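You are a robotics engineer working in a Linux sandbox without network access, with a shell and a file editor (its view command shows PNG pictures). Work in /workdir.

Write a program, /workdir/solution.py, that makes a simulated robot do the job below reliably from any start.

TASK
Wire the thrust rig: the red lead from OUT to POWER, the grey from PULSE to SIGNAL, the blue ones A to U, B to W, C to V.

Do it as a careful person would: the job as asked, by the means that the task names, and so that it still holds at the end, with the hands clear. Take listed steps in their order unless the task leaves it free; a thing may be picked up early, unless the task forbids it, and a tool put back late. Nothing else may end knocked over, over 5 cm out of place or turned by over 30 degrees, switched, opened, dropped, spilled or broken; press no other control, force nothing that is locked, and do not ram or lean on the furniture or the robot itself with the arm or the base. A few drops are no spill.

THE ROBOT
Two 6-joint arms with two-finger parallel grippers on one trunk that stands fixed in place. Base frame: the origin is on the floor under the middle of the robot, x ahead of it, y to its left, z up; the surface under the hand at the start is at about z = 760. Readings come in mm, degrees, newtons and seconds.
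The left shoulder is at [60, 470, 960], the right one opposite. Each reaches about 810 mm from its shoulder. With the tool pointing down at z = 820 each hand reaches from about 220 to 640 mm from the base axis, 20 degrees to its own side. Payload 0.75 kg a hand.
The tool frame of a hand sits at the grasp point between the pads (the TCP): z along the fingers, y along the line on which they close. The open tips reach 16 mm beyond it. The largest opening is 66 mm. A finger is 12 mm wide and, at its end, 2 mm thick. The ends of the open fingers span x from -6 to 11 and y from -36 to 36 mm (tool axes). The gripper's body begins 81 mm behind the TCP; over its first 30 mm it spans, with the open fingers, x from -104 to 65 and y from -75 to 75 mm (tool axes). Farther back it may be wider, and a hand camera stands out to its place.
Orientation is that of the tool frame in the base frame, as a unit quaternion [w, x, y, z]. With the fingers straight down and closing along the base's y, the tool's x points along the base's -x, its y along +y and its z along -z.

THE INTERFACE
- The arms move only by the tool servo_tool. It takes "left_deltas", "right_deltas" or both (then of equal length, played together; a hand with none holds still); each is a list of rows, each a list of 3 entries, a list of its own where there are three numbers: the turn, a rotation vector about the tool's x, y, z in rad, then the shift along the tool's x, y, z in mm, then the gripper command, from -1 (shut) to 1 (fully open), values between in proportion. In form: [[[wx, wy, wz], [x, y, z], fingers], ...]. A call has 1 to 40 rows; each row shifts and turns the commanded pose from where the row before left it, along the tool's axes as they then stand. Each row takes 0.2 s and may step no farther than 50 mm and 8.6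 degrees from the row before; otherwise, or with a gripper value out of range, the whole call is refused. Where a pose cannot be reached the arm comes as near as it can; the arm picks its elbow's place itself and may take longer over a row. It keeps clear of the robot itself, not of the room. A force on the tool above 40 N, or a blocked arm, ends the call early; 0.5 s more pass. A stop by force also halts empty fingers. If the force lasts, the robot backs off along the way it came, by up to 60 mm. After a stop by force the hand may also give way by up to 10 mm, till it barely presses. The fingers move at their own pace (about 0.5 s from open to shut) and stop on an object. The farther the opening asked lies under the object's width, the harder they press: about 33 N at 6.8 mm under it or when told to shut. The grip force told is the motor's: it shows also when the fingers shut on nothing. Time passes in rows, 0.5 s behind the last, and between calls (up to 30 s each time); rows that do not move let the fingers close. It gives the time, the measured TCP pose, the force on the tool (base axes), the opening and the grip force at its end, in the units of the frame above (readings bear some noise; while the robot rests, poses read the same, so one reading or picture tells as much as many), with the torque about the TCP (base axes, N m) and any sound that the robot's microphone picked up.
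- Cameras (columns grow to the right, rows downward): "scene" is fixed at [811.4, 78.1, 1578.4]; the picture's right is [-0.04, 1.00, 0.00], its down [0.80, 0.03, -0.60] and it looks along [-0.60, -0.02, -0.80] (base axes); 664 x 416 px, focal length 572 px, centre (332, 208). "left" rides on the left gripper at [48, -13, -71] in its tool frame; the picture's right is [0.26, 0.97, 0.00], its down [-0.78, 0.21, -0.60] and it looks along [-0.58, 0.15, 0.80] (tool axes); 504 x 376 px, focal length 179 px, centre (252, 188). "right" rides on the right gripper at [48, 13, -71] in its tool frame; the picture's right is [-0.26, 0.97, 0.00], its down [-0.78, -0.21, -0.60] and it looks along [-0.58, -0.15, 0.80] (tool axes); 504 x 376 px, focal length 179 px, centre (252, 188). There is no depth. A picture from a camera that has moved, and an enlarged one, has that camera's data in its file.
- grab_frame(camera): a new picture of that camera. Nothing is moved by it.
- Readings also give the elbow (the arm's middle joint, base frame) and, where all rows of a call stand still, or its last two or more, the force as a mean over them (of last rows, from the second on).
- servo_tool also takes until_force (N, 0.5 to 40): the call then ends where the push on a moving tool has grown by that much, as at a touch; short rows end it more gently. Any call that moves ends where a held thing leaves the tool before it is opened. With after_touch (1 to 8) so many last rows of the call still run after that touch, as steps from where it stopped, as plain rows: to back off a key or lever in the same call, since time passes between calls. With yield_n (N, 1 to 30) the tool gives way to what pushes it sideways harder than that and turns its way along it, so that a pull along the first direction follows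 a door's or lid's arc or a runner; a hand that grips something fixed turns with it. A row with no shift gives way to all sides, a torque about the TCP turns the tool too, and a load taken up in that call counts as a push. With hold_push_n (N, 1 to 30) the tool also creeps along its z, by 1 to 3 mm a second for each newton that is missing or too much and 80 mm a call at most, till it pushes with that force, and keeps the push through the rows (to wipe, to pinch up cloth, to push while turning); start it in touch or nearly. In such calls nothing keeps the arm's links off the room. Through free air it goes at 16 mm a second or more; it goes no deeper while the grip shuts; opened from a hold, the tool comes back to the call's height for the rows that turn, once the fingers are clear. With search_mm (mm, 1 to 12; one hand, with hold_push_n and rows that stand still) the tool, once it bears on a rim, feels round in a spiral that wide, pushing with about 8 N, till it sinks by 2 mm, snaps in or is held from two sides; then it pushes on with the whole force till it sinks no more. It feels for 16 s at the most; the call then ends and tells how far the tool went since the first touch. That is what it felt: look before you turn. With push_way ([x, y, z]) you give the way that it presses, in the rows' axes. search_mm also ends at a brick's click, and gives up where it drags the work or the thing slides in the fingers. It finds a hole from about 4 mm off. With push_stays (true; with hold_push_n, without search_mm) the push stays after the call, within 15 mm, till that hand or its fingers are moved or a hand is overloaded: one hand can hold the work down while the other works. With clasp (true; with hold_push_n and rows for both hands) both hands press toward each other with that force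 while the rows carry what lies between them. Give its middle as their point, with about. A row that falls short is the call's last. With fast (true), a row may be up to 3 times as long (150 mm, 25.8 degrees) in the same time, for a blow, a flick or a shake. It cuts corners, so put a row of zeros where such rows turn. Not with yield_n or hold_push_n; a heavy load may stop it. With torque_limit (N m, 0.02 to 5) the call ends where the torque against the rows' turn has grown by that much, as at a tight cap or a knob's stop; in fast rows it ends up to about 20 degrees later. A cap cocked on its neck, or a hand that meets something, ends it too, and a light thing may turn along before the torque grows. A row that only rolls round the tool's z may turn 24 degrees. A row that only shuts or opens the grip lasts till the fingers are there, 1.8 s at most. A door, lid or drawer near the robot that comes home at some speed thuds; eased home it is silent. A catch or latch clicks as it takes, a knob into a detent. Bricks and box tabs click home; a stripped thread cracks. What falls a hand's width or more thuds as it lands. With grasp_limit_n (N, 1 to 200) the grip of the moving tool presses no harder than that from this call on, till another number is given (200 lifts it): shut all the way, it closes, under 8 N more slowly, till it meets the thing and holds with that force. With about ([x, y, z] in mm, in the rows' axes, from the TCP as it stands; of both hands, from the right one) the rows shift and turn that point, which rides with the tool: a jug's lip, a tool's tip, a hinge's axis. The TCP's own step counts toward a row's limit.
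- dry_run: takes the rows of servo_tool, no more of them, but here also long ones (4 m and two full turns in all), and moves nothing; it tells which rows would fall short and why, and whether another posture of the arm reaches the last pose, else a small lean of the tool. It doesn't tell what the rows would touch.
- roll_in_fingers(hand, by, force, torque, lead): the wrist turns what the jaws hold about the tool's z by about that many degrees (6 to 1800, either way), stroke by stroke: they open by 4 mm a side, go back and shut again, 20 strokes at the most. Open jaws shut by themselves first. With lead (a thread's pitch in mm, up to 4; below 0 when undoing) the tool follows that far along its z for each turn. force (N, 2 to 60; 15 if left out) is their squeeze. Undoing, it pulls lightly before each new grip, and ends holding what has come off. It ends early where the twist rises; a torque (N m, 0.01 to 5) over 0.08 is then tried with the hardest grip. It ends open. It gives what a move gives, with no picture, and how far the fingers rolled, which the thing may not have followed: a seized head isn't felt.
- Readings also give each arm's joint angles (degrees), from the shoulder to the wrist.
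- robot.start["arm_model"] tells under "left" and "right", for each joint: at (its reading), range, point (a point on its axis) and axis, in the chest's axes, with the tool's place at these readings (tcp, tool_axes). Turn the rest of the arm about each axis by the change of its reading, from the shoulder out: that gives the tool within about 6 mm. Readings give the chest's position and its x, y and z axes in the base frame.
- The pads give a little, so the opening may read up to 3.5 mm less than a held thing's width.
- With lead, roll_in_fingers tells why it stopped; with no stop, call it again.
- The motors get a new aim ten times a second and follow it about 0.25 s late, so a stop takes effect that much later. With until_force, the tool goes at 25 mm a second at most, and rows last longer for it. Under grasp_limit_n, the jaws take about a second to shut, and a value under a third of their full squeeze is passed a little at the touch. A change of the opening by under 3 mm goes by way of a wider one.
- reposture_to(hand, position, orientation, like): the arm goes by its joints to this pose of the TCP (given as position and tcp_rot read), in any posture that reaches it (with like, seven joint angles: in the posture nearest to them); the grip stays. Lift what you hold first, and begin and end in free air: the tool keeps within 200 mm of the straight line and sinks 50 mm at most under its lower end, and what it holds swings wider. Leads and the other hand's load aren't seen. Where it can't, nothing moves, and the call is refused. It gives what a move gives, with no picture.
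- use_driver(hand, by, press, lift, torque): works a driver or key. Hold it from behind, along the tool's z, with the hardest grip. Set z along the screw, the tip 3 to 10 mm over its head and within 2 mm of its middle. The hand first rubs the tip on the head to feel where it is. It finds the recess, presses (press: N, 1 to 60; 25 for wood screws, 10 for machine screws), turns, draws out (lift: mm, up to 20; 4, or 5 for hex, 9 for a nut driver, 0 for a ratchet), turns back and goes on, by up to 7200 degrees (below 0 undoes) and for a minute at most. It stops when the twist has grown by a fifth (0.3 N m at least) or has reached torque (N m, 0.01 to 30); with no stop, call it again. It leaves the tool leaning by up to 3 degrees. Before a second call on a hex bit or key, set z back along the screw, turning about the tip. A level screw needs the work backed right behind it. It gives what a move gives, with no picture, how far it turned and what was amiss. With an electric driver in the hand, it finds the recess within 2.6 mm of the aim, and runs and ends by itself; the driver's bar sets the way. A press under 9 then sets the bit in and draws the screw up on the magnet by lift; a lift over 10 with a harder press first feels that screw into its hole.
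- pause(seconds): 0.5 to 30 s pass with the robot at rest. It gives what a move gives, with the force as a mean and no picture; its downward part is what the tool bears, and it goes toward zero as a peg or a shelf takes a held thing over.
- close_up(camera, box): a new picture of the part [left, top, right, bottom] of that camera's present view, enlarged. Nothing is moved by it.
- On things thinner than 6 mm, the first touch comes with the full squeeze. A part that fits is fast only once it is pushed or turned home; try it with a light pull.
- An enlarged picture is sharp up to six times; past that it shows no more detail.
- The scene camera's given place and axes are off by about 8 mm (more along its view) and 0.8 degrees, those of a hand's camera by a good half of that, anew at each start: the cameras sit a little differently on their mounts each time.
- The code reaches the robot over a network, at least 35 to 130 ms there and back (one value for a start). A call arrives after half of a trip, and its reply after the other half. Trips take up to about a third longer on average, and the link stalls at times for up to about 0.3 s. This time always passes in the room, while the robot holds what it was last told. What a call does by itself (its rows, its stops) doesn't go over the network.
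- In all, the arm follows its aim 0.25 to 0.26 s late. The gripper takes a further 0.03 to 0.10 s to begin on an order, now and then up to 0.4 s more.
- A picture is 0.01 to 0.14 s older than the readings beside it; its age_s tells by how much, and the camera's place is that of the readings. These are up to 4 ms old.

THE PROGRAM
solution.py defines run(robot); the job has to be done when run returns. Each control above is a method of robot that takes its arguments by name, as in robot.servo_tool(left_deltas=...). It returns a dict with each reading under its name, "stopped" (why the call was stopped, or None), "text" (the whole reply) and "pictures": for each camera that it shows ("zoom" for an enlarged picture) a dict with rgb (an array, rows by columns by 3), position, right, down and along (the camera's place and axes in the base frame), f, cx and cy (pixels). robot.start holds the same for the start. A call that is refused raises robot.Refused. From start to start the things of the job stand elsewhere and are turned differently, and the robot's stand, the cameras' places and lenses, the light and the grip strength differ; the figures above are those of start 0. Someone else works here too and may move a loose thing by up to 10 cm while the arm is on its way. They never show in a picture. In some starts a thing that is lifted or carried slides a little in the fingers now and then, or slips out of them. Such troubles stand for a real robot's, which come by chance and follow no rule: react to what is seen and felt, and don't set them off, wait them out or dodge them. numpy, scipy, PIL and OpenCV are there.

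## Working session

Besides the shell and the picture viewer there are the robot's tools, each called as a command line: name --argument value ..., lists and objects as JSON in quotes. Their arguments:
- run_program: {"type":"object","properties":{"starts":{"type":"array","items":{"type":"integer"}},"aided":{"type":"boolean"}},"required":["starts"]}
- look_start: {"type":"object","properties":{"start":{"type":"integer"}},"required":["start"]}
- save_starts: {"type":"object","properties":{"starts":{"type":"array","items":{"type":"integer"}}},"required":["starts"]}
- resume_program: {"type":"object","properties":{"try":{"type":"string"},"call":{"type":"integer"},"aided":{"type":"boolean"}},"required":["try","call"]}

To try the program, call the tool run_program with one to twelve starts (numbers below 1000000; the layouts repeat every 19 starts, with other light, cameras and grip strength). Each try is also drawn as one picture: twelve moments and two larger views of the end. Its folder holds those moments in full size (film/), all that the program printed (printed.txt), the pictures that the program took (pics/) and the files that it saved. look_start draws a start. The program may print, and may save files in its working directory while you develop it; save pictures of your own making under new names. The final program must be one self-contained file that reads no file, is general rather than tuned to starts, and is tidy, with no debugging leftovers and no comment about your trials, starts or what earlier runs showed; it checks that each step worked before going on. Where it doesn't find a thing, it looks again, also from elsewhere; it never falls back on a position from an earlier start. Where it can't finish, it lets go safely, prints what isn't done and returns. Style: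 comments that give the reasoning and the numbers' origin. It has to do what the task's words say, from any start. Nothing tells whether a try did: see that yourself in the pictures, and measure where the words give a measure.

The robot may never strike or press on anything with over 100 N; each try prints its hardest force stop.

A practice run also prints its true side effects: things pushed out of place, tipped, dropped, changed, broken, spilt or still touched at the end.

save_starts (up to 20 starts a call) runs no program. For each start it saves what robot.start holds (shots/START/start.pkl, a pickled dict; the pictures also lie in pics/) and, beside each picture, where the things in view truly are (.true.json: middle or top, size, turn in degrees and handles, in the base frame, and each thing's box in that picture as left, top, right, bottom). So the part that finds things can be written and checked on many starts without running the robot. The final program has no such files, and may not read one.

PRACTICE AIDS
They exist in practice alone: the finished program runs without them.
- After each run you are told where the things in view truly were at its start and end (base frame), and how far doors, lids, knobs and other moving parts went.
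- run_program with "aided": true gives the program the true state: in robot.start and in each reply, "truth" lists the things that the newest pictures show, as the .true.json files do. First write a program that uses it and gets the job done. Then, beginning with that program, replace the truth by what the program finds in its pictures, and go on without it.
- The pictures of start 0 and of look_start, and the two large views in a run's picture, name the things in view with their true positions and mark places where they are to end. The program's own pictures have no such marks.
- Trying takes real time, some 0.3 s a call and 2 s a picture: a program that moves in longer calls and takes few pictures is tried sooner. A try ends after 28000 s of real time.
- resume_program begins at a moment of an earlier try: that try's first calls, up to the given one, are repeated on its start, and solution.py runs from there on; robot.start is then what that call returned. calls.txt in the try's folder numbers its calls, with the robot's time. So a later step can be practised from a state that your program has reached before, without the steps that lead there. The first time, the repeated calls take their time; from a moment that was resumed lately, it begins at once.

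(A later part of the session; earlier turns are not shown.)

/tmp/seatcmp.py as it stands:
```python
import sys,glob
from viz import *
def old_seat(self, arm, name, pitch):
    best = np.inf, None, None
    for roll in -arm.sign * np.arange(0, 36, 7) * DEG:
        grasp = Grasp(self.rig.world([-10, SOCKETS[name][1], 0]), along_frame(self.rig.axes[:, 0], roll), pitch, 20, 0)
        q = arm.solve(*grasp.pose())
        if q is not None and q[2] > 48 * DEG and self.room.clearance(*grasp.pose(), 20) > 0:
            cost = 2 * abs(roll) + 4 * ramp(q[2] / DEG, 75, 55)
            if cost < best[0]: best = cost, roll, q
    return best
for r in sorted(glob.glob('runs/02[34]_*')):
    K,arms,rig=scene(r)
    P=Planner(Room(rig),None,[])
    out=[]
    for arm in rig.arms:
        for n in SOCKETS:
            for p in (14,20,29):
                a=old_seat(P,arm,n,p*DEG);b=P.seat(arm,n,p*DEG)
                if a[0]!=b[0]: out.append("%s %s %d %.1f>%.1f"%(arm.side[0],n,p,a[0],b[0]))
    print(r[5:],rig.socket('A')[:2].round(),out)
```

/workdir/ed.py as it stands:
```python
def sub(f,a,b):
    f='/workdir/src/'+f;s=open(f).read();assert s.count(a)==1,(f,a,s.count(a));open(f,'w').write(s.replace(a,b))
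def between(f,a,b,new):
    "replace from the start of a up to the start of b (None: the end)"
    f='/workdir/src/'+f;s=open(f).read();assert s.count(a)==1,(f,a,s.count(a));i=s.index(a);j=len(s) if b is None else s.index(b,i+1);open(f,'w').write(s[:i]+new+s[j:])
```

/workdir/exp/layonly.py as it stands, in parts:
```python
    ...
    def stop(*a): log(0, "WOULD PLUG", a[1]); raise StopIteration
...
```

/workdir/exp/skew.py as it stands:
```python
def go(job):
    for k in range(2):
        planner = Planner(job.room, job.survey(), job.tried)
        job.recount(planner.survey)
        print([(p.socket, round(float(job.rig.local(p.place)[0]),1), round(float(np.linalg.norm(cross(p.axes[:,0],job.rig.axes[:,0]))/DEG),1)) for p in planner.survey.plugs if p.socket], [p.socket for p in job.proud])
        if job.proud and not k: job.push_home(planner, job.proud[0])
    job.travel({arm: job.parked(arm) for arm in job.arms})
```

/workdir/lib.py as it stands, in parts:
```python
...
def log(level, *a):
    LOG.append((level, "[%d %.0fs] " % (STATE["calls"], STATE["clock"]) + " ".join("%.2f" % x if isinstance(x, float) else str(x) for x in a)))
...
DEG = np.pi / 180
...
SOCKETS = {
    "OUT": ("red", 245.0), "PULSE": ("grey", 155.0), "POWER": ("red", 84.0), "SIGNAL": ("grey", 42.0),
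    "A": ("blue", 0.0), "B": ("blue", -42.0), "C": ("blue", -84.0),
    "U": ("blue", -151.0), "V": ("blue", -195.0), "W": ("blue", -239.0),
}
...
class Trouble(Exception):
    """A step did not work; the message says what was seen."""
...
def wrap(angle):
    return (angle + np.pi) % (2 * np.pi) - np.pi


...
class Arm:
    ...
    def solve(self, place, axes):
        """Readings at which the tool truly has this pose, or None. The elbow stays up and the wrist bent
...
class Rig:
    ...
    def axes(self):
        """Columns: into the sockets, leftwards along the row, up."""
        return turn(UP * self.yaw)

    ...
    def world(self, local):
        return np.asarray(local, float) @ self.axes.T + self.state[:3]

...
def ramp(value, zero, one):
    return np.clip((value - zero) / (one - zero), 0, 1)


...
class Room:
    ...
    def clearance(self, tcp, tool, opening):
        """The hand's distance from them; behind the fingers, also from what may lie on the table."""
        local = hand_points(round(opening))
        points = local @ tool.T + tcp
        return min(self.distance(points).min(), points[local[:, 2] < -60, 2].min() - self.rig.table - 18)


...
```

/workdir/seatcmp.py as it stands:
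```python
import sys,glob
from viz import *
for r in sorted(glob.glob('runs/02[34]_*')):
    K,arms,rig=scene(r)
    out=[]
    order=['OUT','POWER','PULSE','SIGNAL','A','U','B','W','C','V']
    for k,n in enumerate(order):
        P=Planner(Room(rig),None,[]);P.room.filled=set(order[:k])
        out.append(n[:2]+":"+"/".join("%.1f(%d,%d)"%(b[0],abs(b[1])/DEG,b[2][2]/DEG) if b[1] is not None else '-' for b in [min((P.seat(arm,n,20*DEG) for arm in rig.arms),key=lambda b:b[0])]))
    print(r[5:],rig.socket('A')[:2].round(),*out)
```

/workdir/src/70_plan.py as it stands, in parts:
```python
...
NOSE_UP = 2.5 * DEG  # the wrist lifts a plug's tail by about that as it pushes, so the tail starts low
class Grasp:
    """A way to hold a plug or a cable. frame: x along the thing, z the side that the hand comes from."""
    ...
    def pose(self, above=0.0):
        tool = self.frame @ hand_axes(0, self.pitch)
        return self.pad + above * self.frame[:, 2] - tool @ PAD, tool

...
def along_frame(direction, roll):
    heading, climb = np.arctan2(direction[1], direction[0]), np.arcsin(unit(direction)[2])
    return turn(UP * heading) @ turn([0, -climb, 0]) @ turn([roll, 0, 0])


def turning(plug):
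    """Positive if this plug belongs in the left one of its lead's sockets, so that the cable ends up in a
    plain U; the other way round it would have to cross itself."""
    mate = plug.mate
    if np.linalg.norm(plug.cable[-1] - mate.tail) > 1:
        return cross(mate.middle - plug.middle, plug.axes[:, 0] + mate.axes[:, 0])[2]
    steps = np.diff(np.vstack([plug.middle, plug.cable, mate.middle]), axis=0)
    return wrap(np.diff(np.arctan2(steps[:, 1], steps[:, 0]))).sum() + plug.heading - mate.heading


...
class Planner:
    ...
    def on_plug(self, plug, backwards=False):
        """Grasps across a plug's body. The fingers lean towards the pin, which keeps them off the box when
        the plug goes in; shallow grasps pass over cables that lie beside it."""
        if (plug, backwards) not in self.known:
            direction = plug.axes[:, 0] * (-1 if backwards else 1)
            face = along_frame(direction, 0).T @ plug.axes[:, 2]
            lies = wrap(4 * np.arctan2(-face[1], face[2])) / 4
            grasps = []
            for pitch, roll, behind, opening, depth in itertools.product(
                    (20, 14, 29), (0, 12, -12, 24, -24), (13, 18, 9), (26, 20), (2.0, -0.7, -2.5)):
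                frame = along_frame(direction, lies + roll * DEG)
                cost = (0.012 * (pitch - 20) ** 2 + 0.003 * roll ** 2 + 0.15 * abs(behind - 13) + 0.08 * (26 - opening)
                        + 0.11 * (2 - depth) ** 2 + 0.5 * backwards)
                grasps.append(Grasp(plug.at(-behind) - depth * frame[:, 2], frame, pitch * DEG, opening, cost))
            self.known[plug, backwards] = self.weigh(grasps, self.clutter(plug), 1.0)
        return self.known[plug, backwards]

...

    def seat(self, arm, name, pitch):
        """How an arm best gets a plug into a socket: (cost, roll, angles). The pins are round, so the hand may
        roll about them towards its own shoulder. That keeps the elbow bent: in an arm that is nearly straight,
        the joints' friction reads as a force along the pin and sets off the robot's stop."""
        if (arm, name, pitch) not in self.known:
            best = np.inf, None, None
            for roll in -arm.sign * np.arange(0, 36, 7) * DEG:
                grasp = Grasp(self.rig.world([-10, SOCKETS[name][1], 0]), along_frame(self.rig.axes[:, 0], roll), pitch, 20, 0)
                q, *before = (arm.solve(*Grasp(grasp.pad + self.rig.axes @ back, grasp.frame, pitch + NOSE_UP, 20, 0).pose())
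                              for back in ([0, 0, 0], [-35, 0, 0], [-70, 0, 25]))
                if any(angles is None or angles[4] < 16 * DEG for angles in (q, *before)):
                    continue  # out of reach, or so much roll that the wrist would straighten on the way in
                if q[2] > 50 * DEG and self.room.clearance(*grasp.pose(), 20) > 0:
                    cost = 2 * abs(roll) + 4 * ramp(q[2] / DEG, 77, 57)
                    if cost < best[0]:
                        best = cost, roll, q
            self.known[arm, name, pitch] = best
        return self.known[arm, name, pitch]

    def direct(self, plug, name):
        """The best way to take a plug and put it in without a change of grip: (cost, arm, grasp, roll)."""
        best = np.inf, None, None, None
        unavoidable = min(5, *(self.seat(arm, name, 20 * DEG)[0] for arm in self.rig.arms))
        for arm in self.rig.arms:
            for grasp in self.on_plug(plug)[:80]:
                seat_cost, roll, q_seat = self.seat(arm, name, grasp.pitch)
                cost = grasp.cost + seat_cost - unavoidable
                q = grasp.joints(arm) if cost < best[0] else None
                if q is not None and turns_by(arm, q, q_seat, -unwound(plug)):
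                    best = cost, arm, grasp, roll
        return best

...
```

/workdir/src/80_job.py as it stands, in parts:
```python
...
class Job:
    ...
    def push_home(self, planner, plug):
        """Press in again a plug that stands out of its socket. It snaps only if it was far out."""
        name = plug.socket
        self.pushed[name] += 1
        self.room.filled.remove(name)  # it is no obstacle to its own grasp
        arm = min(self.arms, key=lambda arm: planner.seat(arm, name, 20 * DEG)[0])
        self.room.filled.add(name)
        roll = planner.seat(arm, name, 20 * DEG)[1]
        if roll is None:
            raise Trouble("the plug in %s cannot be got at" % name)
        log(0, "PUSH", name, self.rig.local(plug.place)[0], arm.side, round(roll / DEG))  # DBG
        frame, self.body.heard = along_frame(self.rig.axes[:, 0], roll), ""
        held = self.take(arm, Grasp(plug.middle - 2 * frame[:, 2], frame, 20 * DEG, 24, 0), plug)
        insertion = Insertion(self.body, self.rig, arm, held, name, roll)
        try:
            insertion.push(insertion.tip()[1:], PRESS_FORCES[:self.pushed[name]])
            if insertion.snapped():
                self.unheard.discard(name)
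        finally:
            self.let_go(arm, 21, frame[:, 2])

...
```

View /workdir/v/m.png

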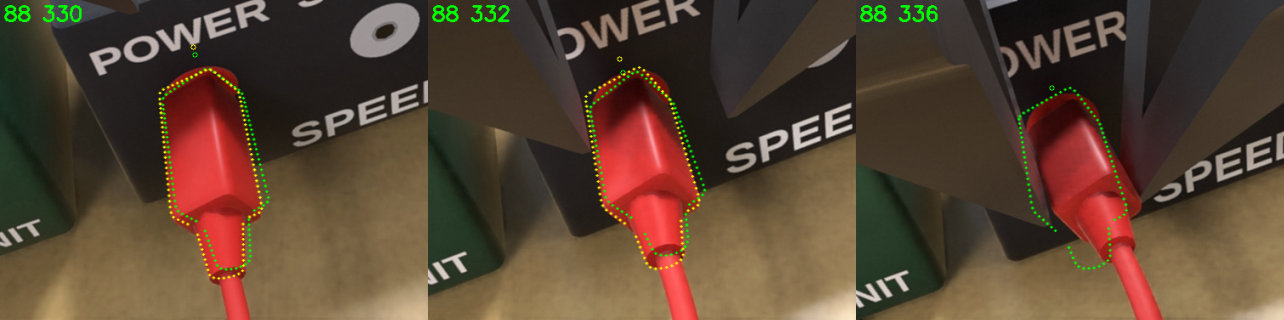

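```bash
cd /workdir && cat > /tmp/e5.py <<'EOF'
from ed import *
f='70_plan.py'
sub(f,'''def turning(plug):''','''def roll_about(plug, direction):
    """The least roll of such a frame that squares it to the plug's four sides."""
    face = along_frame(direction, 0).T @ plug.axes[:, 2]
    return wrap(4 * np.arctan2(-face[1], face[2])) / 4


def turning(plug):''')
sub(f,'''            face = along_frame(direction, 0).T @ plug.axes[:, 2]
            lies = wrap(4 * np.arctan2(-face[1], face[2])) / 4
''','''            lies = roll_about(plug, direction)
''')
between(f,'''    def seat(self, arm, name, pitch):''','''    def direct(self, plug, name):''','''    def seats(self, arm, name, pitch):
        """The ways in which an arm gets a plug into a socket: (cost, roll, angles). The pins are round, so the hand
        may roll about them towards its own shoulder. That keeps the elbow bent: in an arm that is nearly
        straight, the joints' friction reads as a force along the pin and sets off the robot's stop."""
        for roll in -arm.sign * np.arange(-14, 36, 7) * DEG:
            frame = along_frame(self.rig.axes[:, 0], roll)
            poses = [Grasp(self.rig.world([x, SOCKETS[name][1], z]), frame, pitch + NOSE_UP, 20, 0).pose()
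                     for x, z in ((-10, 0), (-45, 0), (-80, 25))]
            q, *before = (arm.solve(*pose) for pose in poses)
            if any(angles is None or angles[4] < 16 * DEG for angles in (q, *before)):
                continue  # out of reach, or so much roll that the wrist would straighten on the way in
            if q[2] > 50 * DEG and self.room.clearance(*poses[0], 20) > 0:
                yield 2 * abs(roll) + 4 * ramp(q[2] / DEG, 77, 57), roll, q

    def seat(self, arm, name, pitch):
        if (arm, name, pitch) not in self.known:
            ways = self.seats(arm, name, pitch)
            self.known[arm, name, pitch] = min(ways, key=lambda way: way[0], default=(np.inf, None, None))
        return self.known[arm, name, pitch]

''')
f='80_job.py'
between(f,'''        arm = min(self.arms, key=lambda arm: planner.seat''','''        log(0, "PUSH"''','''        lies = roll_about(plug, self.rig.axes[:, 0])  # fingers that are not square to it would close on its edges
        ways = [(cost + 25 * (wrap(4 * (roll - lies)) / 4) ** 2, roll, arm)
                for arm in self.arms for cost, roll, _ in planner.seats(arm, name, 20 * DEG)]
        self.room.filled.add(name)
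        if not ways:
            raise Trouble("the plug in %s cannot be got at" % name)
        _, roll, arm = min(ways, key=lambda way: way[0])
''')
EOF
python3 /tmp/e5.py; cat ed.py; grep -n "def push_home" -A24 src/80_job.py; grep -n "def seats" -A24 src/70_plan.py
```

```text
def sub(f,a,b):
    f='/workdir/src/'+f;s=open(f).read();assert s.count(a)==1,(f,a,s.count(a));open(f,'w').write(s.replace(a,b))
def between(f,a,b,new):
    "replace from the start of a up to the start of b (None: the end)"
    f='/workdir/src/'+f;s=open(f).read();assert s.count(a)==1,(f,a,s.count(a));i=s.index(a);j=len(s) if b is None else s.index(b,i+1);open(f,'w').write(s[:i]+new+s[j:])
267:    def push_home(self, planner, plug):
268-        """Press in again a plug that stands out of its socket. It snaps only if it was far out."""
269-        name = plug.socket
270-        self.pushed[name] += 1
271-        self.room.filled.remove(name)  # it is no obstacle to its own grasp
272-        lies = roll_about(plug, self.rig.axes[:, 0])  # fingers that are not square to it would close on its edges
273-        ways = [(cost + 25 * (wrap(4 * (roll - lies)) / 4) ** 2, roll, arm)
274-                for arm in self.arms for cost, roll, _ in planner.seats(arm, name, 20 * DEG)]
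275-        self.room.filled.add(name)
276-        if not ways:
277-            raise Trouble("the plug in %s cannot be got at" % name)
278-        _, roll, arm = min(ways, key=lambda way: way[0])
279-        log(0, "PUSH", name, self.rig.local(plug.place)[0], arm.side, round(roll / DEG))  # DBG
280-        frame, self.body.heard = along_frame(self.rig.axes[:, 0], roll), ""
281-        held = self.take(arm, Grasp(plug.middle - 2 * frame[:, 2], frame, 20 * DEG, 24, 0), plug)
282-        insertion = Insertion(self.body, self.rig, arm, held, name, roll)
283-        try:
284-            insertion.push(insertion.tip()[1:], PRESS_FORCES[:self.pushed[name]])
285-            if insertion.snapped():
286-                self.unheard.discard(name)
287-        finally:
288-            self.let_go(arm, 21, frame[:, 2])
289-
290-    # ----- deciding
291-
139:    def seats(self, arm, name, pitch):
140-        """The ways in which an arm gets a plug into a socket: (cost, roll, angles). The pins are round, so the hand
141-        may roll about them towards its own shoulder. That keeps the elbow bent: in an arm that is nearly
142-        straight, the joints' friction reads as a force along the pin and sets off the robot's stop."""
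143-        for roll in -arm.sign * np.arange(-14, 36, 7) * DEG:
144-            frame = along_frame(self.rig.axes[:, 0], roll)
145-            poses = [Grasp(self.rig.world([x, SOCKETS[name][1], z]), frame, pitch + NOSE_UP, 20, 0).pose()
146-                     for x, z in ((-10, 0), (-45, 0), (-80, 25))]
147-            q, *before = (arm.solve(*pose) for pose in poses)
148-            if any(angles is None or angles[4] < 16 * DEG for angles in (q, *before)):
149-                continue  # out of reach, or so much roll that the wrist would straighten on the way in
150-            if q[2] > 50 * DEG and self.room.clearance(*poses[0], 20) > 0:
151-                yield 2 * abs(roll) + 4 * ramp(q[2] / DEG, 77, 57), roll, q
152-
153-    def seat(self, arm, name, pitch):
154-        if (arm, name, pitch) not in self.known:
155-            ways = self.seats(arm, name, pitch)
156-            self.known[arm, name, pitch] = min(ways, key=lambda way: way[0], default=(np.inf, None, None))
157-        return self.known[arm, name, pitch]
158-
159-    def direct(self, plug, name):
160-        """The best way to take a plug and put it in without a change of grip: (cost, arm, grasp, roll)."""
161-        best = np.inf, None, None, None
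162-        unavoidable = min(5, *(self.seat(arm, name, 20 * DEG)[0] for arm in self.rig.arms))
163-        for arm in self.rig.arms:
```

```bash
cd /workdir && python3 build.py dbg && python3 seatcmp.py | cut -c1-200 | sed -n '1,4p;7,11p'; python3 mkres.py 025_start88 302 exp/skew.py
```

```text
023_start61 [524. -66.] OU:0.0(0,88) PO:1.5(28,74) PU:0.5(14,80) SI:1.3(28,75) A:0.7(21,80) U:0.0(0,95) B:0.2(7,78) W:0.0(0,106) C:0.0(0,82) V:0.0(0,101)
023_start62 [522.  40.] OU:0.0(0,103) PO:0.2(0,76) PU:0.0(0,90) SI:0.5(14,77) A:1.0(28,78) U:0.2(7,79) B:2.4(28,69) W:0.0(0,91) C:1.0(28,80) V:0.0(0,83)
023_start63 [473.  37.] OU:0.0(0,114) PO:0.0(0,87) PU:0.0(0,101) SI:0.0(0,77) A:0.5(14,79) U:0.0(0,85) B:0.8(21,76) W:0.0(0,103) C:0.5(14,81) V:0.0(0,95)
023_start64 [472.  -9.] OU:0.0(0,109) PO:0.1(0,76) PU:0.0(0,93) SI:0.5(14,78) A:0.7(21,78) U:0.0(0,96) B:0.3(7,76) W:0.0(0,110) C:0.0(0,81) V:0.0(0,103)
023_start67 [417.  45.] OU:0.0(0,127) PO:0.0(0,99) PU:0.0(0,113) SI:0.0(0,90) A:0.0(0,78) U:0.0(0,94) B:0.5(14,80) W:0.0(0,112) C:0.0(0,77) V:0.0(0,104)
023_start68 [471.  90.] OU:0.0(0,120) PO:0.0(0,98) PU:0.0(0,109) SI:0.0(0,89) A:0.0(0,79) U:0.2(7,78) B:0.5(14,81) W:0.0(0,93) C:0.7(21,76) V:0.0(0,83)
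023_start69 [ 430. -108.] OU:0.0(0,99) PO:0.2(7,78) PU:0.0(0,77) SI:0.0(0,82) A:0.0(0,93) U:0.0(0,120) B:0.0(0,102) W:0.0(0,130) C:0.0(0,109) V:0.0(0,125)
023_start70 [419. -61.] OU:0.0(0,110) PO:0.2(7,79) PU:0.0(0,91) SI:0.2(7,77) A:0.0(0,82) U:0.0(0,114) B:0.0(0,93) W:0.0(0,127) C:0.0(0,102) V:0.0(0,121)
023_start71 [519. -11.] OU:0.0(0,98) PO:0.5(14,77) PU:0.0(0,82) SI:1.0(28,78) A:1.8(28,72) U:0.0(0,85) B:0.7(21,77) W:0.0(0,100) C:0.4(7,76) V:0.0(0,93)
```

resume_program --try "025_start88" --call 302

```text
start 88: the program ran to its end; ended at 454 s after 66 calls; force stops 0; side effects: none; picture: runs/027_start88/film.png
truly, at the start (base frame, mm): red rig lead middle [367.0, 164.0, 762.0]; red rig plug middle [390.0, 265.0, 766.0], turned 86.0 degrees; red rig plug middle [426.0, 249.0, 766.0], turned 54.0 degrees; grey rig lead middle [246.0, 69.0, 762.0]; grey rig plug middle [249.0, 175.0, 766.0], turned 61.0 degrees; grey rig plug middle [288.0, 167.0, 766.0], turned 89.0 degrees; blue rig lead middle [314.0, -167.0, 762.0]; blue rig plug middle [350.0, -68.0, 766.0], turned 44.0 degrees; blue rig plug middle [384.0, -88.0, 766.0], turned 72.0 degrees; blue rig lead middle [387.0, -327.0, 762.0]; blue rig plug middle [346.0, -230.0, 766.0], turned 99.0 degrees; blue rig plug middle [385.0, -221.0, 766.0], turned 106.0 degrees; blue rig lead middle [304.0, -301.0, 762.0]; blue rig plug middle [256.0, -207.0, 766.0], turned 91.0 degrees; blue rig plug middle [295.0, -196.0, 766.0], turned 118.0 degrees; transmitter bind button middle [624.0, 7.0, 802.0], slid to -0.0 (shut 0.0, open 2.0)
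truly, at the end (base frame, mm): red rig lead middle [319.0, 54.0, 780.0]; red rig plug middle [412.0, 135.0, 796.0], turned -116.0 degrees; red rig plug middle [411.0, -26.0, 797.0], turned -97.0 degrees; grey rig lead middle [301.0, 325.0, 762.0]; grey rig plug middle [342.0, 223.0, 766.0], turned -117.0 degrees; grey rig plug middle [269.0, 218.0, 766.0], turned -71.0 degrees; blue rig lead middle [314.0, -336.0, 762.0]; blue rig plug middle [308.0, -235.0, 766.0], turned 20.0 degrees; blue rig plug middle [327.0, -230.0, 766.0], turned 97.0 degrees; blue rig lead middle [353.0, -508.0, 762.0]; blue rig plug middle [339.0, -405.0, 766.0], turned 61.0 degrees; blue rig plug middle [381.0, -405.0, 766.0], turned 101.0 degrees; blue rig lead middle [287.0, -483.0, 762.0]; blue rig plug middle [264.0, -379.0, 766.0], turned 56.0 degrees; blue rig plug middle [318.0, -381.0, 766.0], turned 94.0 degrees; yellow fuse middle [291.0, 652.0, 776.0], turned -85.0 degrees
truly, parts that move: transmitter bind button slides from 0 (shut) to 2 (open) mm: -0 at the start, -0 to -0 on the way, -0 at the end
[('OUT', -0.4, 1.0), ('POWER', -0.6, 4.7)] ['POWER']
[('OUT', -0.3, 1.2), ('POWER', -0.2, 1.6)] []
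```

```bash
cd /workdir; python3 build.py final && python3 chk.py; awk 'length>122 {print FILENAME": "FNR": "length": "$0}' solution.py | cut -c1-200; grep -n "as seated plugs show" -B6 -A4 solution.py; grep -n -i "trial\|earlier run\|start [0-9]\|DBG\|debug\|pickle\|open(" solution.py
```

```text
unused []
lines 2193 longest 131
solution.py: 358: 128:         eased, loaded = (arm.q + arm.friction.lead(arm.q, np.sign(torques) * [1, 0, -0.3, 1, 1, 1]) + part * torques / STIFFNESS
solution.py: 935: 127:         plane = np.column_stack([rig.axes[:, 1] * GRID_CELL[1], rig.axes[:, 0] * GRID_CELL[0], rig.world(corner) - view.place])
solution.py: 936: 129:         maps[view] = cv2.warpPerspective(picture, lens @ plane, GRID_SHAPE[1::-1], flags=cv2.INTER_LINEAR | cv2.WARP_INVERSE_MAP)
solution.py: 1118: 131:         seen = np.concatenate([likeness(view.sample([core])[0], colour)[view.inside(view.project(core)) & ~self.hidden(view, core)]
solution.py: 1383: 131:             if not any(self.seat(arm, target, later.pitch)[0] < np.inf and later.joints(arm) is not None for arm in self.rig.arms):
solution.py: 1401: 130:         loops = cKDTree(np.vstack([other.cable for other in self.survey.plugs if other.socket and other is not plug.mate] + [UP]))
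solution.py: 1426: 125:             self.room.clearance(tcp, grasp.pose()[1], 4) > 4 for tcp in np.linspace(grasp.pose()[0], there.pose()[0], 9)[1:])
solution.py: 1521: 123:         for strain, end, name in sorted(((self.strain(*option, lead), *option) for option in options), key=lambda o: o[0]):
solution.py: 1570: 128:         crowds = [(3 + self.lanes[lead][2]) * len(set(self.blocking(lead)) & set(due)) + len(self.touched(self.roles[lead])) / 2
solution.py: 1585: 130:         end_x = np.clip(x + HAIRPIN * np.clip((x - now[0]) / travel, -0.35, 0.35), TABLE_FRONT + 25, -45 if end_y > -330 else -10)
solution.py: 1613: 125:                     (raised + (goal + UP * TOW_HEIGHT - raised) * [part ** 0.5, part, part], turn(UP * swing * part) @ level)
solution.py: 1918: 129:             self.travel({arm: self.vantage(arm, ahead - offset / 2 - 12 * arm.sign, aside + offset, (slant + 2 * arm.sign) * DEG)
solution.py: 1986: 125:         held = Plug(plug.colour, middle + pin * BODY_LENGTH / 2, np.column_stack([pin, [0, 1, 0], np.cross(pin, [0, 1, 0])]))
solution.py: 2032: 128:         self.carry(arm, grasp.frame[:, 2], *insertion.lined_up([np.clip(self.rig.local(plug.middle)[0] + 10, -70, -40), 0, 25]))
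763-def fit_held(view, guess):
764-    """Where a plug now sits in the fingers. It can only tip or slide between the pads, and a fit that allows
765-    much of that has to be borne out clearly better than one that allows little."""
766-    fits = [fit_plug(guess, [view], spread, reaches, outside_gap) for spread, reaches in (
767-        ([0.5, 0.7, 0.5, 0.5, 4, 0.5], (2.5, 2, 1.5, 1, 1)), ([3, 0.7, 1.5, 0.5, 12, 0.7], (6, 5, 4, 3, 2, 1.5, 1, 1)))]
768-    plug = fits[fits[1].support > fits[0].support + 0.08]
769:    # Seen from one side only, the outline comes out 0.3 mm too near and 0.4 mm too high, as seated plugs show.
770-    return plug.carried(plug.axes @ [0, 0.3 * view.arm.sign, -0.4], np.eye(3))
771-
772-
773-def pin_offset(view, plug, hole, face):
```

```bash
cd /workdir && cat src/30_rig.py | grep -v "# DBG"
```

```text
# ---------------------------------------------------------------------------------------------------
# The rig, and the calibration of the arms on its rings
# ---------------------------------------------------------------------------------------------------

def ring_shade(rgb, colour):
    """A grey picture in which rings of this colour stand out bright from their box."""
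    r, g, b = np.moveaxis(rgb.astype(np.float32), -1, 0)
    return {"red": r - (g + b) / 2, "blue": b - r, "grey": np.minimum(r, b)}[colour]


def ring_match(shade, pixels_per_mm):
    """How well a ring with its hole and a margin of box fits at each pixel (correlation)."""
    half = int(11 * pixels_per_mm)
    radius = np.hypot(*np.mgrid[-half:half + 1, -half:half + 1]) / pixels_per_mm
    ring = ndimage.gaussian_filter(((radius > HOLE_RADIUS) & (radius < RING_RADIUS)).astype(np.float32), 0.8)
    return np.pad(cv2.matchTemplate(shade, ring, cv2.TM_CCOEFF_NORMED), half)


def peaks(score, least, spacing, most):
    """Rows and columns of the highest local maxima."""
    found = np.argwhere((score > least) & (score == ndimage.maximum_filter(score, spacing)))
    return found[np.argsort(-score[tuple(found.T)])[:most]]


def spot_rings(view):
    """Find the row of sockets with no idea where it is: {name: pixel}. The picture is laid on an upright
    plane ahead, where rings come out round; a ring's name follows from the row's colours and spacing."""
    z, y = np.meshgrid(np.arange(880.0, 700, -1), np.arange(480.0, -480, -1), indexing="ij")
    plane = np.stack([np.full_like(y, 470.0), y, z], -1)
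    flat, shown = view.sample(plane), view.inside(view.project(plane), 4)
    spots = {}
    for colour in ("red", "grey", "blue"):
        shade = ring_shade(flat, colour)
        match = np.max([ring_match(shade, scale) for scale in (0.7, 0.85, 1.0, 1.2, 1.45)], 0)
        contrast = ndimage.gaussian_filter(shade, 4) - ndimage.minimum_filter(ndimage.gaussian_filter(shade, 2), 27)
        spots[colour] = peaks(match * shown * (contrast > 10), 0.5, 15, 30).astype(float)
    best = {}
    for a, b in itertools.permutations(spots["blue"], 2):
        if not (25 < b[1] - a[1] < 70 and abs(b[0] - a[0]) < 15):
            continue
        row = {"A": a, "B": b}
        for name in ("C", "SIGNAL", "POWER", "U", "V", "W", "PULSE", "OUT"):
            colour, along = SOCKETS[name]
            near = sorted(row, key=lambda known: abs(SOCKETS[known][1] - along))[:3]
            slope, guess = np.polyfit([SOCKETS[n][1] - along for n in near], [row[n] for n in near], 1)
            gaps = np.linalg.norm(spots[colour] - guess, axis=1)
            if len(gaps) and gaps.min() < 0.16 * np.linalg.norm(slope) * abs(SOCKETS[near[0]][1] - along):
                row[name] = spots[colour][gaps.argmin()]
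        if len(row) > len(best):
            best = row
    return {name: view.project(plane[int(r), int(c)]) for name, (r, c) in best.items()} if len(best) >= 6 else {}


def finger_corners(view):
    """{side: pixel} of the fingertips' corners, which stand out dark against the table."""
    value = cv2.GaussianBlur(view.rgb.max(2), (0, 0), 1.0)
    grid = np.stack(np.meshgrid(*map(np.arange, value.shape[::-1])), -1)
    corners = {}
    for side in (-1, 1):
        corner, within, beyond = view.project(
            view.fingertip(side) + np.array([[0, 0, 0], [-4, 4 * side, -8], [3, -2 * side, 0]]) @ view.tool.T)
        size = np.linalg.norm(beyond - corner)
        near = np.linalg.norm(grid - corner, axis=2) < 2 * size
        if not view.inside(within) or not near.any():
            continue
        level = (float(value[int(within[1]), int(within[0])]) + np.percentile(value[near], 70)) / 2
        finger = grid[ndimage.binary_opening(near & (value < level))]
        if 0.05 < len(finger) / near.sum() < 0.45:
            out = finger @ unit(beyond - corner)
            found = finger[out > out.max() - 0.8].mean(0)
            if np.linalg.norm(found - corner) < size:
                corners[side] = found
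    return corners


class Rig:
    """The rig's place, fitted together with the arms' errors to every ring that has been sighted."""

    # Socket A and the row's turn: anywhere ahead on the table, facing the robot.
    GUESS = np.array([470.0, 0.0, TABLE_Z + SOCKET_HEIGHT, 0.0])
    SPREAD = np.array([150.0, 150.0, 1.0, 0.5])

    def __init__(self, arms):
        self.arms = arms
        self.state = self.GUESS.copy()
        self.sightings = []

    @property
    def yaw(self):
        return self.state[3]

    @property
    def axes(self):
        """Columns: into the sockets, leftwards along the row, up."""
        return turn(UP * self.yaw)

    @property
    def table(self):
        return self.state[2] - SOCKET_HEIGHT

    def world(self, local):
        return np.asarray(local, float) @ self.axes.T + self.state[:3]

    def local(self, points):
        return (np.asarray(points) - self.state[:3]) @ self.axes

    def socket(self, name):
        return self.world([0, SOCKETS[name][1], 0])

    def measure_ring(self, view, name, reach):
        """The middle of a ring in the front's plane, sought within reach mm of where it should be."""
        middle, face = self.socket(name), self.axes[:, 1:].T
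        if not view.inside(view.project(middle), 5) or unit(middle - view.place) @ self.axes[:, 0] < 0.25:
            return None
        steps = np.arange(-reach - 11, reach + 11.1, 0.5)
        grid = middle + np.stack(np.meshgrid(steps, steps), -1) @ face
        match = ring_match(ring_shade(view.sample(grid), SOCKETS[name][0]), 2.0)
        if match.max() < 0.55:
            return None
        middle = grid[np.unravel_index(match.argmax(), match.shape)]
        angles = np.arange(60) * 6 * DEG
        spokes = np.column_stack([np.cos(angles), np.sin(angles)])
        radii = RING_RADIUS + np.linspace(-2.2, 2.2, 23)
        for _ in range(2):
            points = middle + (spokes @ face)[:, None] * radii[:, None]
            seen = view.sample(points)
            inner, outer = seen[:, :3].mean(1), seen[:, -3:].mean(1)
            ring, box = np.median(inner, 0), np.median(outer, 0)
            contrast = np.linalg.norm(ring - box) + 1e-6
            # Spokes that do not run from the ring's colour into the box's are covered by something.
            clear = ((np.linalg.norm(inner - ring, axis=1) < 0.3 * contrast)
                     & (np.linalg.norm(outer - box, axis=1) < 0.3 * contrast)
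                     & view.inside(view.project(points[:, -1])))
            share = np.clip(((seen - box) @ (ring - box) / contrast ** 2 - 0.25) * 2, 0, 1)
            edge = radii[0] + (share.sum(1) - 0.5) * (radii[1] - radii[0])
            design = np.column_stack([spokes, np.ones(len(spokes))])
            for limit in (0.8, 0.4, 0.3):
                if clear.sum() < 36 or contrast < 15:
                    return None
                circle = np.linalg.lstsq(design[clear], edge[clear], rcond=None)[0]
                clear &= np.abs(design @ circle - edge) < limit + 0.02 * reach
            middle = middle + circle[:2] @ face
        return middle if abs(circle[2] - RING_RADIUS) < 0.7 + 0.03 * reach else None

    def sight(self, view, reach=4.0, names=SOCKETS):
        """Add the rings that a view shows to the fit; returns how many there were."""
        found = {name: self.measure_ring(view, name, reach) for name in names}
        pixels = {name: view.project(middle) for name, middle in found.items() if middle is not None}
        if pixels:
            self.sightings.append((view, pixels, 0.15))
            self.fit()
        return len(pixels)

    def fit(self, rounds=2):
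        """Gauss-Newton on the rig's place and both arms' errors, each scaled by its spread."""
        count = len(ARM_SPREAD)
        spread = np.r_[self.SPREAD, ARM_SPREAD, ARM_SPREAD]
        for _ in range(rounds):
            now = np.r_[self.state - self.GUESS, self.arms[0].errors, self.arms[1].errors] / spread
            normal, pull, self.misses = np.eye(len(now)), -now, []
            for view, pixels, noise in self.sightings:
                rig_part, arm_part, miss = self.linearise(view, pixels)
                jac = np.zeros((len(miss), len(now)))
                first = 4 + count * self.arms.index(view.arm)
                jac[:, :4], jac[:, first:first + count] = rig_part, arm_part
                jac *= spread
                # Besides each ring's own noise, the whole view is off by what the model leaves out.
                wobble = arm_part[:, 18:24] * ([0.1] * 3 + [0.03 * DEG] * 3)
                weight = np.linalg.inv(noise ** 2 * np.eye(len(miss)) + wobble @ wobble.T)
                weight /= np.sqrt(1 + miss @ weight @ miss / (4 * len(miss)))
                normal += jac.T @ weight @ jac
                pull = pull + jac.T @ weight @ miss
                self.misses.append(np.sqrt(np.mean(miss ** 2)) / view.f)
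            step = np.linalg.solve(normal, pull) * spread
            self.state += step[:4]
            self.arms[0].errors += step[4:4 + count]
            self.arms[1].errors += step[4 + count:]
        for view, _, _ in self.sightings:
            view.locate()

    def linearise(self, view, pixels):
        """How a view's rings move with the rig's and the arm's unknowns, and their present misses."""
        view.locate()
        arm = view.arm
        rings = np.array([self.socket(name) if name in SOCKETS else view.fingertip(name) for name in pixels])
        local = (rings - view.place) @ view.axes
        lens = np.zeros((len(rings), 2, 3))
        lens[:, 0, 0] = lens[:, 1, 1] = 1
        lens[:, :, 2] = -local[:, :2] / local[:, 2:]
        lens = lens * (view.f / local[:, 2, None, None]) @ view.axes.T
        _, _, points, directions = arm.chain(arm.true_joints(view.q))
        joints = -lens @ cross(directions, rings[:, None] - points).transpose(0, 2, 1)
        swivel = -lens @ cross(view.tool.T, (rings - view.place)[:, None]).transpose(0, 2, 1)
        shown = view.project(rings)
        arm_part = np.concatenate([joints * term for term in arm.error_terms(view.q)]
                                  + [-lens @ view.tool, swivel, (shown - view.centre)[..., None]], 2)
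        rig_part = np.concatenate([lens, lens @ cross(UP, rings - self.state[:3])[..., None]], 2)
        rides_along = [name not in SOCKETS for name in pixels]
        rig_part[rides_along], arm_part[rides_along, :, :18] = 0, 0
        miss = (np.array(list(pixels.values())) - shown).ravel()
        return rig_part.reshape(len(miss), -1), arm_part.reshape(len(miss), -1), miss
```

```bash
cd /workdir && grep -n "rig.misses\|\.sight(" src/*.py | cut -c1-150; for f in src/[1-9]*.py; do awk 'length>120 && !/# DBG$/ {print FILENAME": "FNR": "$0}' $f; done
```

```text
src/80_job.py:86:                rig.sight(body.look(arm, np.vstack([rings[facing], target]), 16), 16 if k < 4 else 8)
src/80_job.py:92:                rig.sight(body.look(arm, rig.socket(name), 25), 6, [name])
src/80_job.py:102:        log(0, "calibrated", rig.state, arm.errors[18:21], np.array(rig.misses) * 200)  # DBG
src/20_arm.py: 292:         eased, loaded = (arm.q + arm.friction.lead(arm.q, np.sign(torques) * [1, 0, -0.3, 1, 1, 1]) + part * torques / STIFFNESS
src/60_survey.py: 49:         plane = np.column_stack([rig.axes[:, 1] * GRID_CELL[1], rig.axes[:, 0] * GRID_CELL[0], rig.world(corner) - view.place])
src/60_survey.py: 50:         maps[view] = cv2.warpPerspective(picture, lens @ plane, GRID_SHAPE[1::-1], flags=cv2.INTER_LINEAR | cv2.WARP_INVERSE_MAP)
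src/60_survey.py: 66:     yes[1] *= (box_distance(local * [1, 1, 0], BOXES) > 4) & (box_distance(local, BOXES[3:]) > 30) & (local[:, 1] > -300)
src/60_survey.py: 234:         seen = np.concatenate([likeness(view.sample([core])[0], colour)[view.inside(view.project(core)) & ~self.hidden(view, core)]
src/70_plan.py: 207:             if not any(self.seat(arm, target, later.pitch)[0] < np.inf and later.joints(arm) is not None for arm in self.rig.arms):
src/70_plan.py: 225:         loops = cKDTree(np.vstack([other.cable for other in self.survey.plugs if other.socket and other is not plug.mate] + [UP]))
src/70_plan.py: 250:             self.room.clearance(tcp, grasp.pose()[1], 4) > 4 for tcp in np.linspace(grasp.pose()[0], there.pose()[0], 9)[1:])
src/75_order.py: 93:         for strain, end, name in sorted(((self.strain(*option, lead), *option) for option in options), key=lambda o: o[0]):
src/75_order.py: 133:         lane = np.array([self.in_lane(lead, back, across)[:2] for back in range(-25, 170, 10) for across in (-30, 0, 30)])
src/75_order.py: 142:         crowds = [(3 + self.lanes[lead][2]) * len(set(self.blocking(lead)) & set(due)) + len(self.touched(self.roles[lead])) / 2
src/75_order.py: 158:         end_x = np.clip(x + HAIRPIN * np.clip((x - now[0]) / travel, -0.35, 0.35), TABLE_FRONT + 25, -45 if end_y > -330 else -10)
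src/75_order.py: 162:         return end, course + 2 * np.arctan(np.tan((trailer - course) / 2) * np.exp(-np.linalg.norm(bend - end) / HAIRPIN))
src/75_order.py: 179:             level, beside = along_frame(grasp.frame[:, 0], 0) @ hand_axes(0, grasp.pitch), (grasp.pad - bend) * [1, 1, 0]
src/75_order.py: 186:                     (raised + (goal + UP * TOW_HEIGHT - raised) * [part ** 0.5, part, part], turn(UP * swing * part) @ level)
src/78_insert.py: 33:             q[:3] += np.linalg.solve(jac, self.hole + self.rig.axes @ np.r_[min(0, tip[0]), tip[1:]] - tcp - tool @ lever)
src/80_job.py: 131:             self.travel({arm: self.vantage(arm, ahead - offset / 2 - 12 * arm.sign, aside + offset, (slant + 2 * arm.sign) * DEG)
src/80_job.py: 182:         self.body.slide(arm, [grasp.pose(-2)], 5, free=False)  # the soft arm then just rests the fingertips on the table
src/80_job.py: 211:         held = Plug(plug.colour, middle + pin * BODY_LENGTH / 2, np.column_stack([pin, [0, 1, 0], np.cross(pin, [0, 1, 0])]))
src/80_job.py: 258:         self.carry(arm, grasp.frame[:, 2], *insertion.lined_up([np.clip(self.rig.local(plug.middle)[0] + 10, -70, -40), 0, 25]))
```

```bash
cd /workdir && grep -v "# DBG" src/75_order.py; sed -n 40,75p src/60_survey.py
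```

```text
# ---------------------------------------------------------------------------------------------------
# Keeping the leads apart
# ---------------------------------------------------------------------------------------------------

# A wired lead's loop covers the table in front of its sockets, and a loose lead under it would tangle with
# it. So each lead waits beside the loops that come before it, in a lane from which it goes in untwisted:
# the middle between its plugs (rig frame) and whether their pins point left (1) or right (-1).
LANES = dict(zip(LEADS, ((-75, 190, 1), (-122, 330, -1), (-115, -45, 1), (-138, -272, 1), (-138, -314, 1))))
SIDING = (-53, -296, 1)  # the last two lanes overlap, so the last lead waits behind them till it is due

# A lead keeps the shape of a hairpin, 40 mm wide and 165 mm from its bend to the plugs' middles, 190 mm to
# the pins' tips. Held at the bend it is towed like a trailer. Where it would have to go plugs first, it is
# lifted instead, along an arc round the tips so that they hardly slide: (mm back from the plugs' middles,
# mm over the table). At the top it hangs clear of the plugs that are in.
HAIRPIN = 165.0
ARC = ((0, 250), (25, 195), (75, 155), (130, 100), (160, 45), (167, 3))
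TOW_HEIGHT = 17.0  # over a lying plug
NEAREST = 255.0  # x at which a hand on the table still clears the robot's shoulder


def ends(plug):
    return [plug] if plug.mate is None else [plug, plug.mate]


def footprint(plug):
    """Points all along a plug's lead, as seen from above."""
    return np.vstack([plug.cable] + [np.linspace(end.tail, end.tip, 9) for end in ends(plug)])[:, :2]


def gap(points, others):
    return cKDTree(points).query(others)[0].min()


class Dispatcher:
    """Decides which loose lead goes to which sockets, which end first, and which has to be laid aside."""

    def __init__(self, planner, leads, laid):
        self.planner, self.rig, self.laid = planner, planner.rig, laid
        plugs = planner.survey.plugs
        self.waiting = [lead for lead in leads if not planner.room.filled & set(lead)]
        self.lanes = {**LANES, LEADS[-1]: SIDING} if LEADS[-2] in self.waiting else LANES
        self.loose = [plug for k, plug in enumerate(plugs)
                      if plug.mate not in plugs[:k] and not any(end.socket for end in ends(plug))]
        self.first_end = functools.lru_cache(None)(self.first_end)
        self.roles = {}
        for colour in COLOURS:
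            leads = [lead for lead in self.waiting if SOCKETS[lead[0]][0] == colour]
            found = [plug for plug in self.loose if plug.colour == colour]
            found += [None] * (len(leads) - len(found))
            cast = min(itertools.permutations(found, len(leads)), key=lambda cast: sum(map(self.effort, cast, leads)))
            self.roles.update({lead: plug for lead, plug in zip(leads, cast) if plug is not None})

    def in_lane(self, lead, back, across=0.0, up=0.0):
        x, y, way = self.lanes[lead]
        return self.rig.world([x + across, y - way * back, up - SOCKET_HEIGHT])

    def off_lane(self, plug, lead):
        """How far a lead is from a lane; sideways counts double, as towing mends that only slowly."""
        return np.linalg.norm((footprint(plug).mean(0) - self.in_lane(lead, 75)[:2]) * [2, 1])

    def effort(self, plug, lead):
        return 0 if plug is None else self.off_lane(plug, lead) ** 2

    def strain(self, plug, name, lead):
        """The cost of putting this end in first, while its mate stays where it lies."""
        mate, side = plug.mate, -1 if name == lead[0] else 1
        # Pulling a plug forwards turns the hairpin round: the mate swings outwards by up to 50 mm, which must
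        # bring it neither over the table's edge nor against the boxes.
        forwards = (self.rig.socket(name) - plug.middle)[1] * plug.axes[1, 0]
        lies, y, _ = self.rig.local(mate.middle)
        in_front = ramp((plug.middle - mate.middle)[0], -10, 10)
        x = lies + (1 - 2 * in_front) * 50 * ramp(forwards, 30, 120)
        thrown = (in_front * (0.3 * ramp(x, -80, -150) + 1.7 * ramp(x, -160, -195))
                  + 1.5 * ramp(x, -25, 0) * ramp(y, -345, -305))
        # The mate must not have to cross the first half of the cable, which would twist the two together: it
        # has to lie towards its own socket already, or be free to pass in front of the first one's bulge.
        crosses = ramp(side * (y - SOCKETS[name][1]), 60, 20)
        if side * mate.axes[1, 0] > 0.3:
            crosses = min(crosses, ramp(max(x, lies), -125, -100))
        # The cable has to span the distance and bend out of the boot, with a radius of 25 mm.
        chord = mate.middle - self.rig.world([-BODY_LENGTH - BOOT_LENGTH, SOCKETS[name][1], 0])
        bend = np.arccos(unit(chord) @ -self.rig.axes[:, 0])
        dragged = ramp(np.linalg.norm(chord) + 25 * (bend - np.sin(bend)) - CABLE_LENGTH, 20, 90)
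        # Going far backwards, the plug would push its cable into a curl.
        curled = ramp(forwards, -110, -200)
        return 5 * (thrown + crosses + dragged + curled + ((turning(plug) > 0) != (name == lead[0])))

    def first_end(self, plug, lead):
        """The best way to begin a lead: (cost for both ends, plug, socket)."""
        if plug.mate is None:
            return 20, plug, lead[0]
        best, options = (np.inf, None, None), itertools.product(ends(plug), lead)
        for strain, end, name in sorted(((self.strain(*option, lead), *option) for option in options), key=lambda o: o[0]):
            if strain < best[0]:
                # An end that cannot be taken as it lies can be moved first, which bounds its cost.
                first, second = self.planner.direct(end, name), self.planner.direct(end.mate, lead[name == lead[0]])
                cost = strain + min(first[0], 6) + 0.7 * min(second[0], 8)
                if cost < best[0]:
                    best = cost, end, name
        return best

    def covered(self, plug, lead):
        """Whether the loop of an earlier lead that is still to be wired would come to lie on this one."""
        middles, cable = self.rig.local([end.middle for end in ends(plug)]), self.rig.local(plug.cable)
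        for left, right in self.waiting[:self.waiting.index(lead)]:
            centre, half = (SOCKETS[left][1] + SOCKETS[right][1]) / 2, (SOCKETS[left][1] - SOCKETS[right][1]) / 2
            if np.abs(middles[:, 1] - centre).min() < half + 28 or np.abs(cable[:, 1] - centre).min() < half:
                return True
        return False

    def swept(self, plug, lead):
        """Whether an earlier lead would hook this one's plugs when its bend swings from its lane to the front."""
        for x, y, way in (self.lanes[earlier] for earlier in self.waiting[:self.waiting.index(lead)]):
            for ahead, aside, _ in self.rig.local([end.tip for end in ends(plug)]) - [x, y, 0]:
                if ahead < 20 and way * aside < 0 and np.hypot(ahead, aside) < HAIRPIN + 20:
                    return True
        return False

    def ready(self, plug, lead):
        """Whether a loose lead can stay as it lies. One that will not lie better is given up on."""
        laid = self.laid[self.lanes[lead]]
        if self.covered(plug, lead):
            return laid >= 3
        if self.swept(plug, lead):
            return laid >= 1
        return lead != self.waiting[0] or laid >= 2 or self.first_end(plug, lead)[0] < 3.5 + 4 * laid

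    def touched(self, plug):
        return [other for other in self.loose if other is not plug and gap(footprint(plug), footprint(other)) < 7]

    def blocking(self, lead):
        """The other leads that lie in this one's lane."""
        lane = np.array([self.in_lane(lead, back, across)[:2] for back in range(-25, 170, 10) for across in (-30, 0, 30)])
        return [other for other, plug in self.roles.items() if other != lead and gap(lane, footprint(plug)) < 16]

    def next_to_move(self):
        """The lead that is best moved to its lane now, as (lead, arm, grasp, angles on the way), or None."""
        due = [lead for lead, plug in self.roles.items() if not self.ready(plug, lead)]
        due += [other for other in self.roles if other not in due and not self.laid[self.lanes[other]]
                and any(other in self.blocking(lead) for lead in due)]
        best, choice = 22.0, None
        crowds = [(3 + self.lanes[lead][2]) * len(set(self.blocking(lead)) & set(due)) + len(self.touched(self.roles[lead])) / 2
                  for lead in due]
        for crowd, lead in sorted(zip(crowds, due)):
            if crowd < best:
                cost, *way = self.move(self.roles[lead], lead)
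                if crowd + cost < best and (cost < 8 or lead != self.waiting[0]):
                    best, choice = crowd + cost, (lead, *way)
        return choice

    def tow_line(self, plugs, bend, lead):
        """Where to tow a lead's bend so that its plugs come to their lane, and the way it then points."""
        x, y, way = self.lanes[lead]
        now = self.rig.local(plugs)
        travel = max(way * (now[1] - y), 35)
        end_y = max(now[1] - way * (travel + HAIRPIN), TABLE_RIGHT + 12)
        end_x = np.clip(x + HAIRPIN * np.clip((x - now[0]) / travel, -0.35, 0.35), TABLE_FRONT + 25, -45 if end_y > -330 else -10)
        end = self.rig.world([end_x, end_y, -SOCKET_HEIGHT])
        # A trailer swings in behind its hitch along a tractrix.
        course, trailer = (np.arctan2(line[1], line[0]) for line in (bend - end, plugs - bend))
        return end, course + 2 * np.arctan(np.tan((trailer - course) / 2) * np.exp(-np.linalg.norm(bend - end) / HAIRPIN))

    def move(self, plug, lead):
        """The best way to take a lead at its bend and bring it to its lane: (cost, arm, grasp, angles)."""
        best, rig, way = (np.inf, None, None, None), self.rig, self.lanes[lead][2]
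        plugs = np.mean([end.middle for end in ends(plug)], 0)
        plug = max(ends(plug), key=lambda end: len(end.cable))
        length = path_lengths(plug.cable)[-1]
        half = length / 2 if plug.traced else CABLE_LENGTH / 2
        before, bend, after = resample(plug.cable, half + np.array([-50, 0, 50]))
        inwards = before + after - 2 * bend if length > half + 35 else plugs - bend
        heading = np.arctan2(inwards[1], inwards[0])
        towed = way * (plugs - bend)[1] > 20 and way * (rig.local(plugs)[1] - self.lanes[lead][1]) > -40
        end, final = self.tow_line(plugs, bend, lead) if towed else (None, rig.yaw + way * np.pi / 2)
        swing = wrap(final - heading)

        def stations(grasp):
            level, beside = along_frame(grasp.frame[:, 0], 0) @ hand_axes(0, grasp.pitch), (grasp.pad - bend) * [1, 1, 0]
            spin = turn(UP * swing)
            if towed:
                raised, goal = grasp.pad + TOW_HEIGHT * grasp.frame[:, 2], end + spin @ beside
                goal[0] = max(goal[0], NEAREST)
                # Sideways sooner than along, which also gets the hand away from the boxes.
                return [(raised, grasp.pose()[1])] + [
                    (raised + (goal + UP * TOW_HEIGHT - raised) * [part ** 0.5, part, part], turn(UP * swing * part) @ level)
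                    for part in (0.2, 0.45, 0.7, 1)] + [(goal + UP * 3, spin @ level)]
            rise = [(np.r_[(plugs + (grasp.pad - plugs) * back / HAIRPIN)[:2], rig.table + up], level)
                    for back, up in ARC[3::-1] if rig.table + up > grasp.pad[2] + HOVER]
            return [(grasp.pad + HOVER * grasp.frame[:, 2], grasp.pose()[1])] + rise + [
                (self.in_lane(lead, back, 0, up) + spin @ beside * back / HAIRPIN, spin @ level) for back, up in ARC]

        for offset in (0, 10, -10, 22, -22, 36, -36, 55, -55, 80, -80):
            lopsided = abs(offset) / (18 if towed else 8)
            if lopsided > best[0] or not 10 < half + offset <= length - 8:
                continue
            for grasp, arm in itertools.product(self.planner.on_cable(plug, half + offset)[:6], rig.arms):
                cost = grasp.cost + lopsided
                path = [grasp.joints(arm) if cost < best[0] else None]
                for pad, tool in stations(grasp):
                    if path[-1] is not None:
                        q, stretch = self.reach_out(arm, pad, tool)
                        path.append(q)
                        cost += stretch
                if path[-1] is not None:
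                    twist = np.sort(np.abs(np.diff(np.array(path)[:, 5])))
                    if twist[-1 if towed else -2] < np.pi / 2 and cost + 0.15 * twist[-1] < best[0]:
                        best = cost + 0.15 * twist[-1], arm, grasp, path[1:]
        return best

    def reach_out(self, arm, pad, tool):
        """Angles that bring the fingertips to a point, and at what cost. High up, where the arm's reach is
        less, the hand may lean outwards and stop short."""
        out = unit((pad - arm.points[1]) * [1, 1, 0])
        for lean, short in ((0, 0), (12, 0), (24, 0), (30, 30), (30, 70), (30, 120), (30, 170)):
            axes = turn(cross(out, UP) * lean * DEG) @ tool
            tcp = pad - short * out - axes @ PAD
            q = arm.solve(tcp, axes) if 3 * lean + short <= pad[2] - self.rig.table + 20 else None
            if q is not None and self.planner.room.clearance(tcp, axes, 4) > 2:
                return q, lean / 200 + short / 200
        return None, 0
    return np.maximum(picture, 0.5 * cv2.dilate(picture, np.ones((3, 3))))  # poses are a pixel off


def carve_level(rig, pictures, level):
    """For each colour, how surely each cell at one height holds a lead: all views that see the cell have to
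    agree. That removes glare and whatever else only looks like a lead from one side."""
    corner, maps = GRID_CORNER + GRID_CELL * [0, 0, level], {}
    for view, picture in pictures.items():
        lens = np.array([[view.f, 0, view.centre[0]], [0, view.f, view.centre[1]], [0, 0, 1]]) @ view.axes.T
        plane = np.column_stack([rig.axes[:, 1] * GRID_CELL[1], rig.axes[:, 0] * GRID_CELL[0], rig.world(corner) - view.place])
        maps[view] = cv2.warpPerspective(picture, lens @ plane, GRID_SHAPE[1::-1], flags=cv2.INTER_LINEAR | cv2.WARP_INVERSE_MAP)
    rows, columns = np.nonzero(sum(np.maximum(np.maximum(m[..., 0], m[..., 1]), m[..., 2]) for m in maps.values()) > 1)
    local = corner + np.column_stack([rows, columns, 0 * rows]) * GRID_CELL
    beside = local[:, 0] > -2
    yes, no = np.zeros((2, 3, len(local)))
    for view, seen_there in maps.items():
        *likes, seen, thin, white = seen_there[rows, columns].T
        # Beyond the table's edge all is grey; there only what is thin and brighter than its ground counts.
        likes[1] *= np.maximum(thin, local[:, 0] > TABLE_FRONT + 0.6 * (corner[2] + SOCKET_HEIGHT))
        weight = ramp(np.linalg.norm(local - rig.local(view.place), axis=1), 560, 480)
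        weight[beside] *= ~behind_boxes(rig.local(view.place), local[beside])
        yes += weight * likes
        no += weight * (seen - np.maximum(likes, 0.8 * np.max(likes, 0)))  # another lead may lie in front
        no[1] -= 0.9 * weight * np.minimum(white, seen - likes[1])
    # Grey cannot be told from the boxes' tops, nor from the motor's stand.
    yes *= box_distance(local, BOXES) > 2
    yes[1] *= (box_distance(local * [1, 1, 0], BOXES) > 4) & (box_distance(local, BOXES[3:]) > 30) & (local[:, 1] > -300)
    sure = np.zeros((3,) + GRID_SHAPE[:2], np.float32)
    sure[:, rows, columns] = ramp(yes / (yes + no + 1e-6), 0.55, 0.9) * ramp(yes, 1.2, 2.0)
    return sure


def carve(rig, views):
    pictures = {view: evidence(view) for view in views}
    return dict(zip(COLOURS, np.stack([carve_level(rig, pictures, level) for level in range(GRID_SHAPE[2])], -1)))
```

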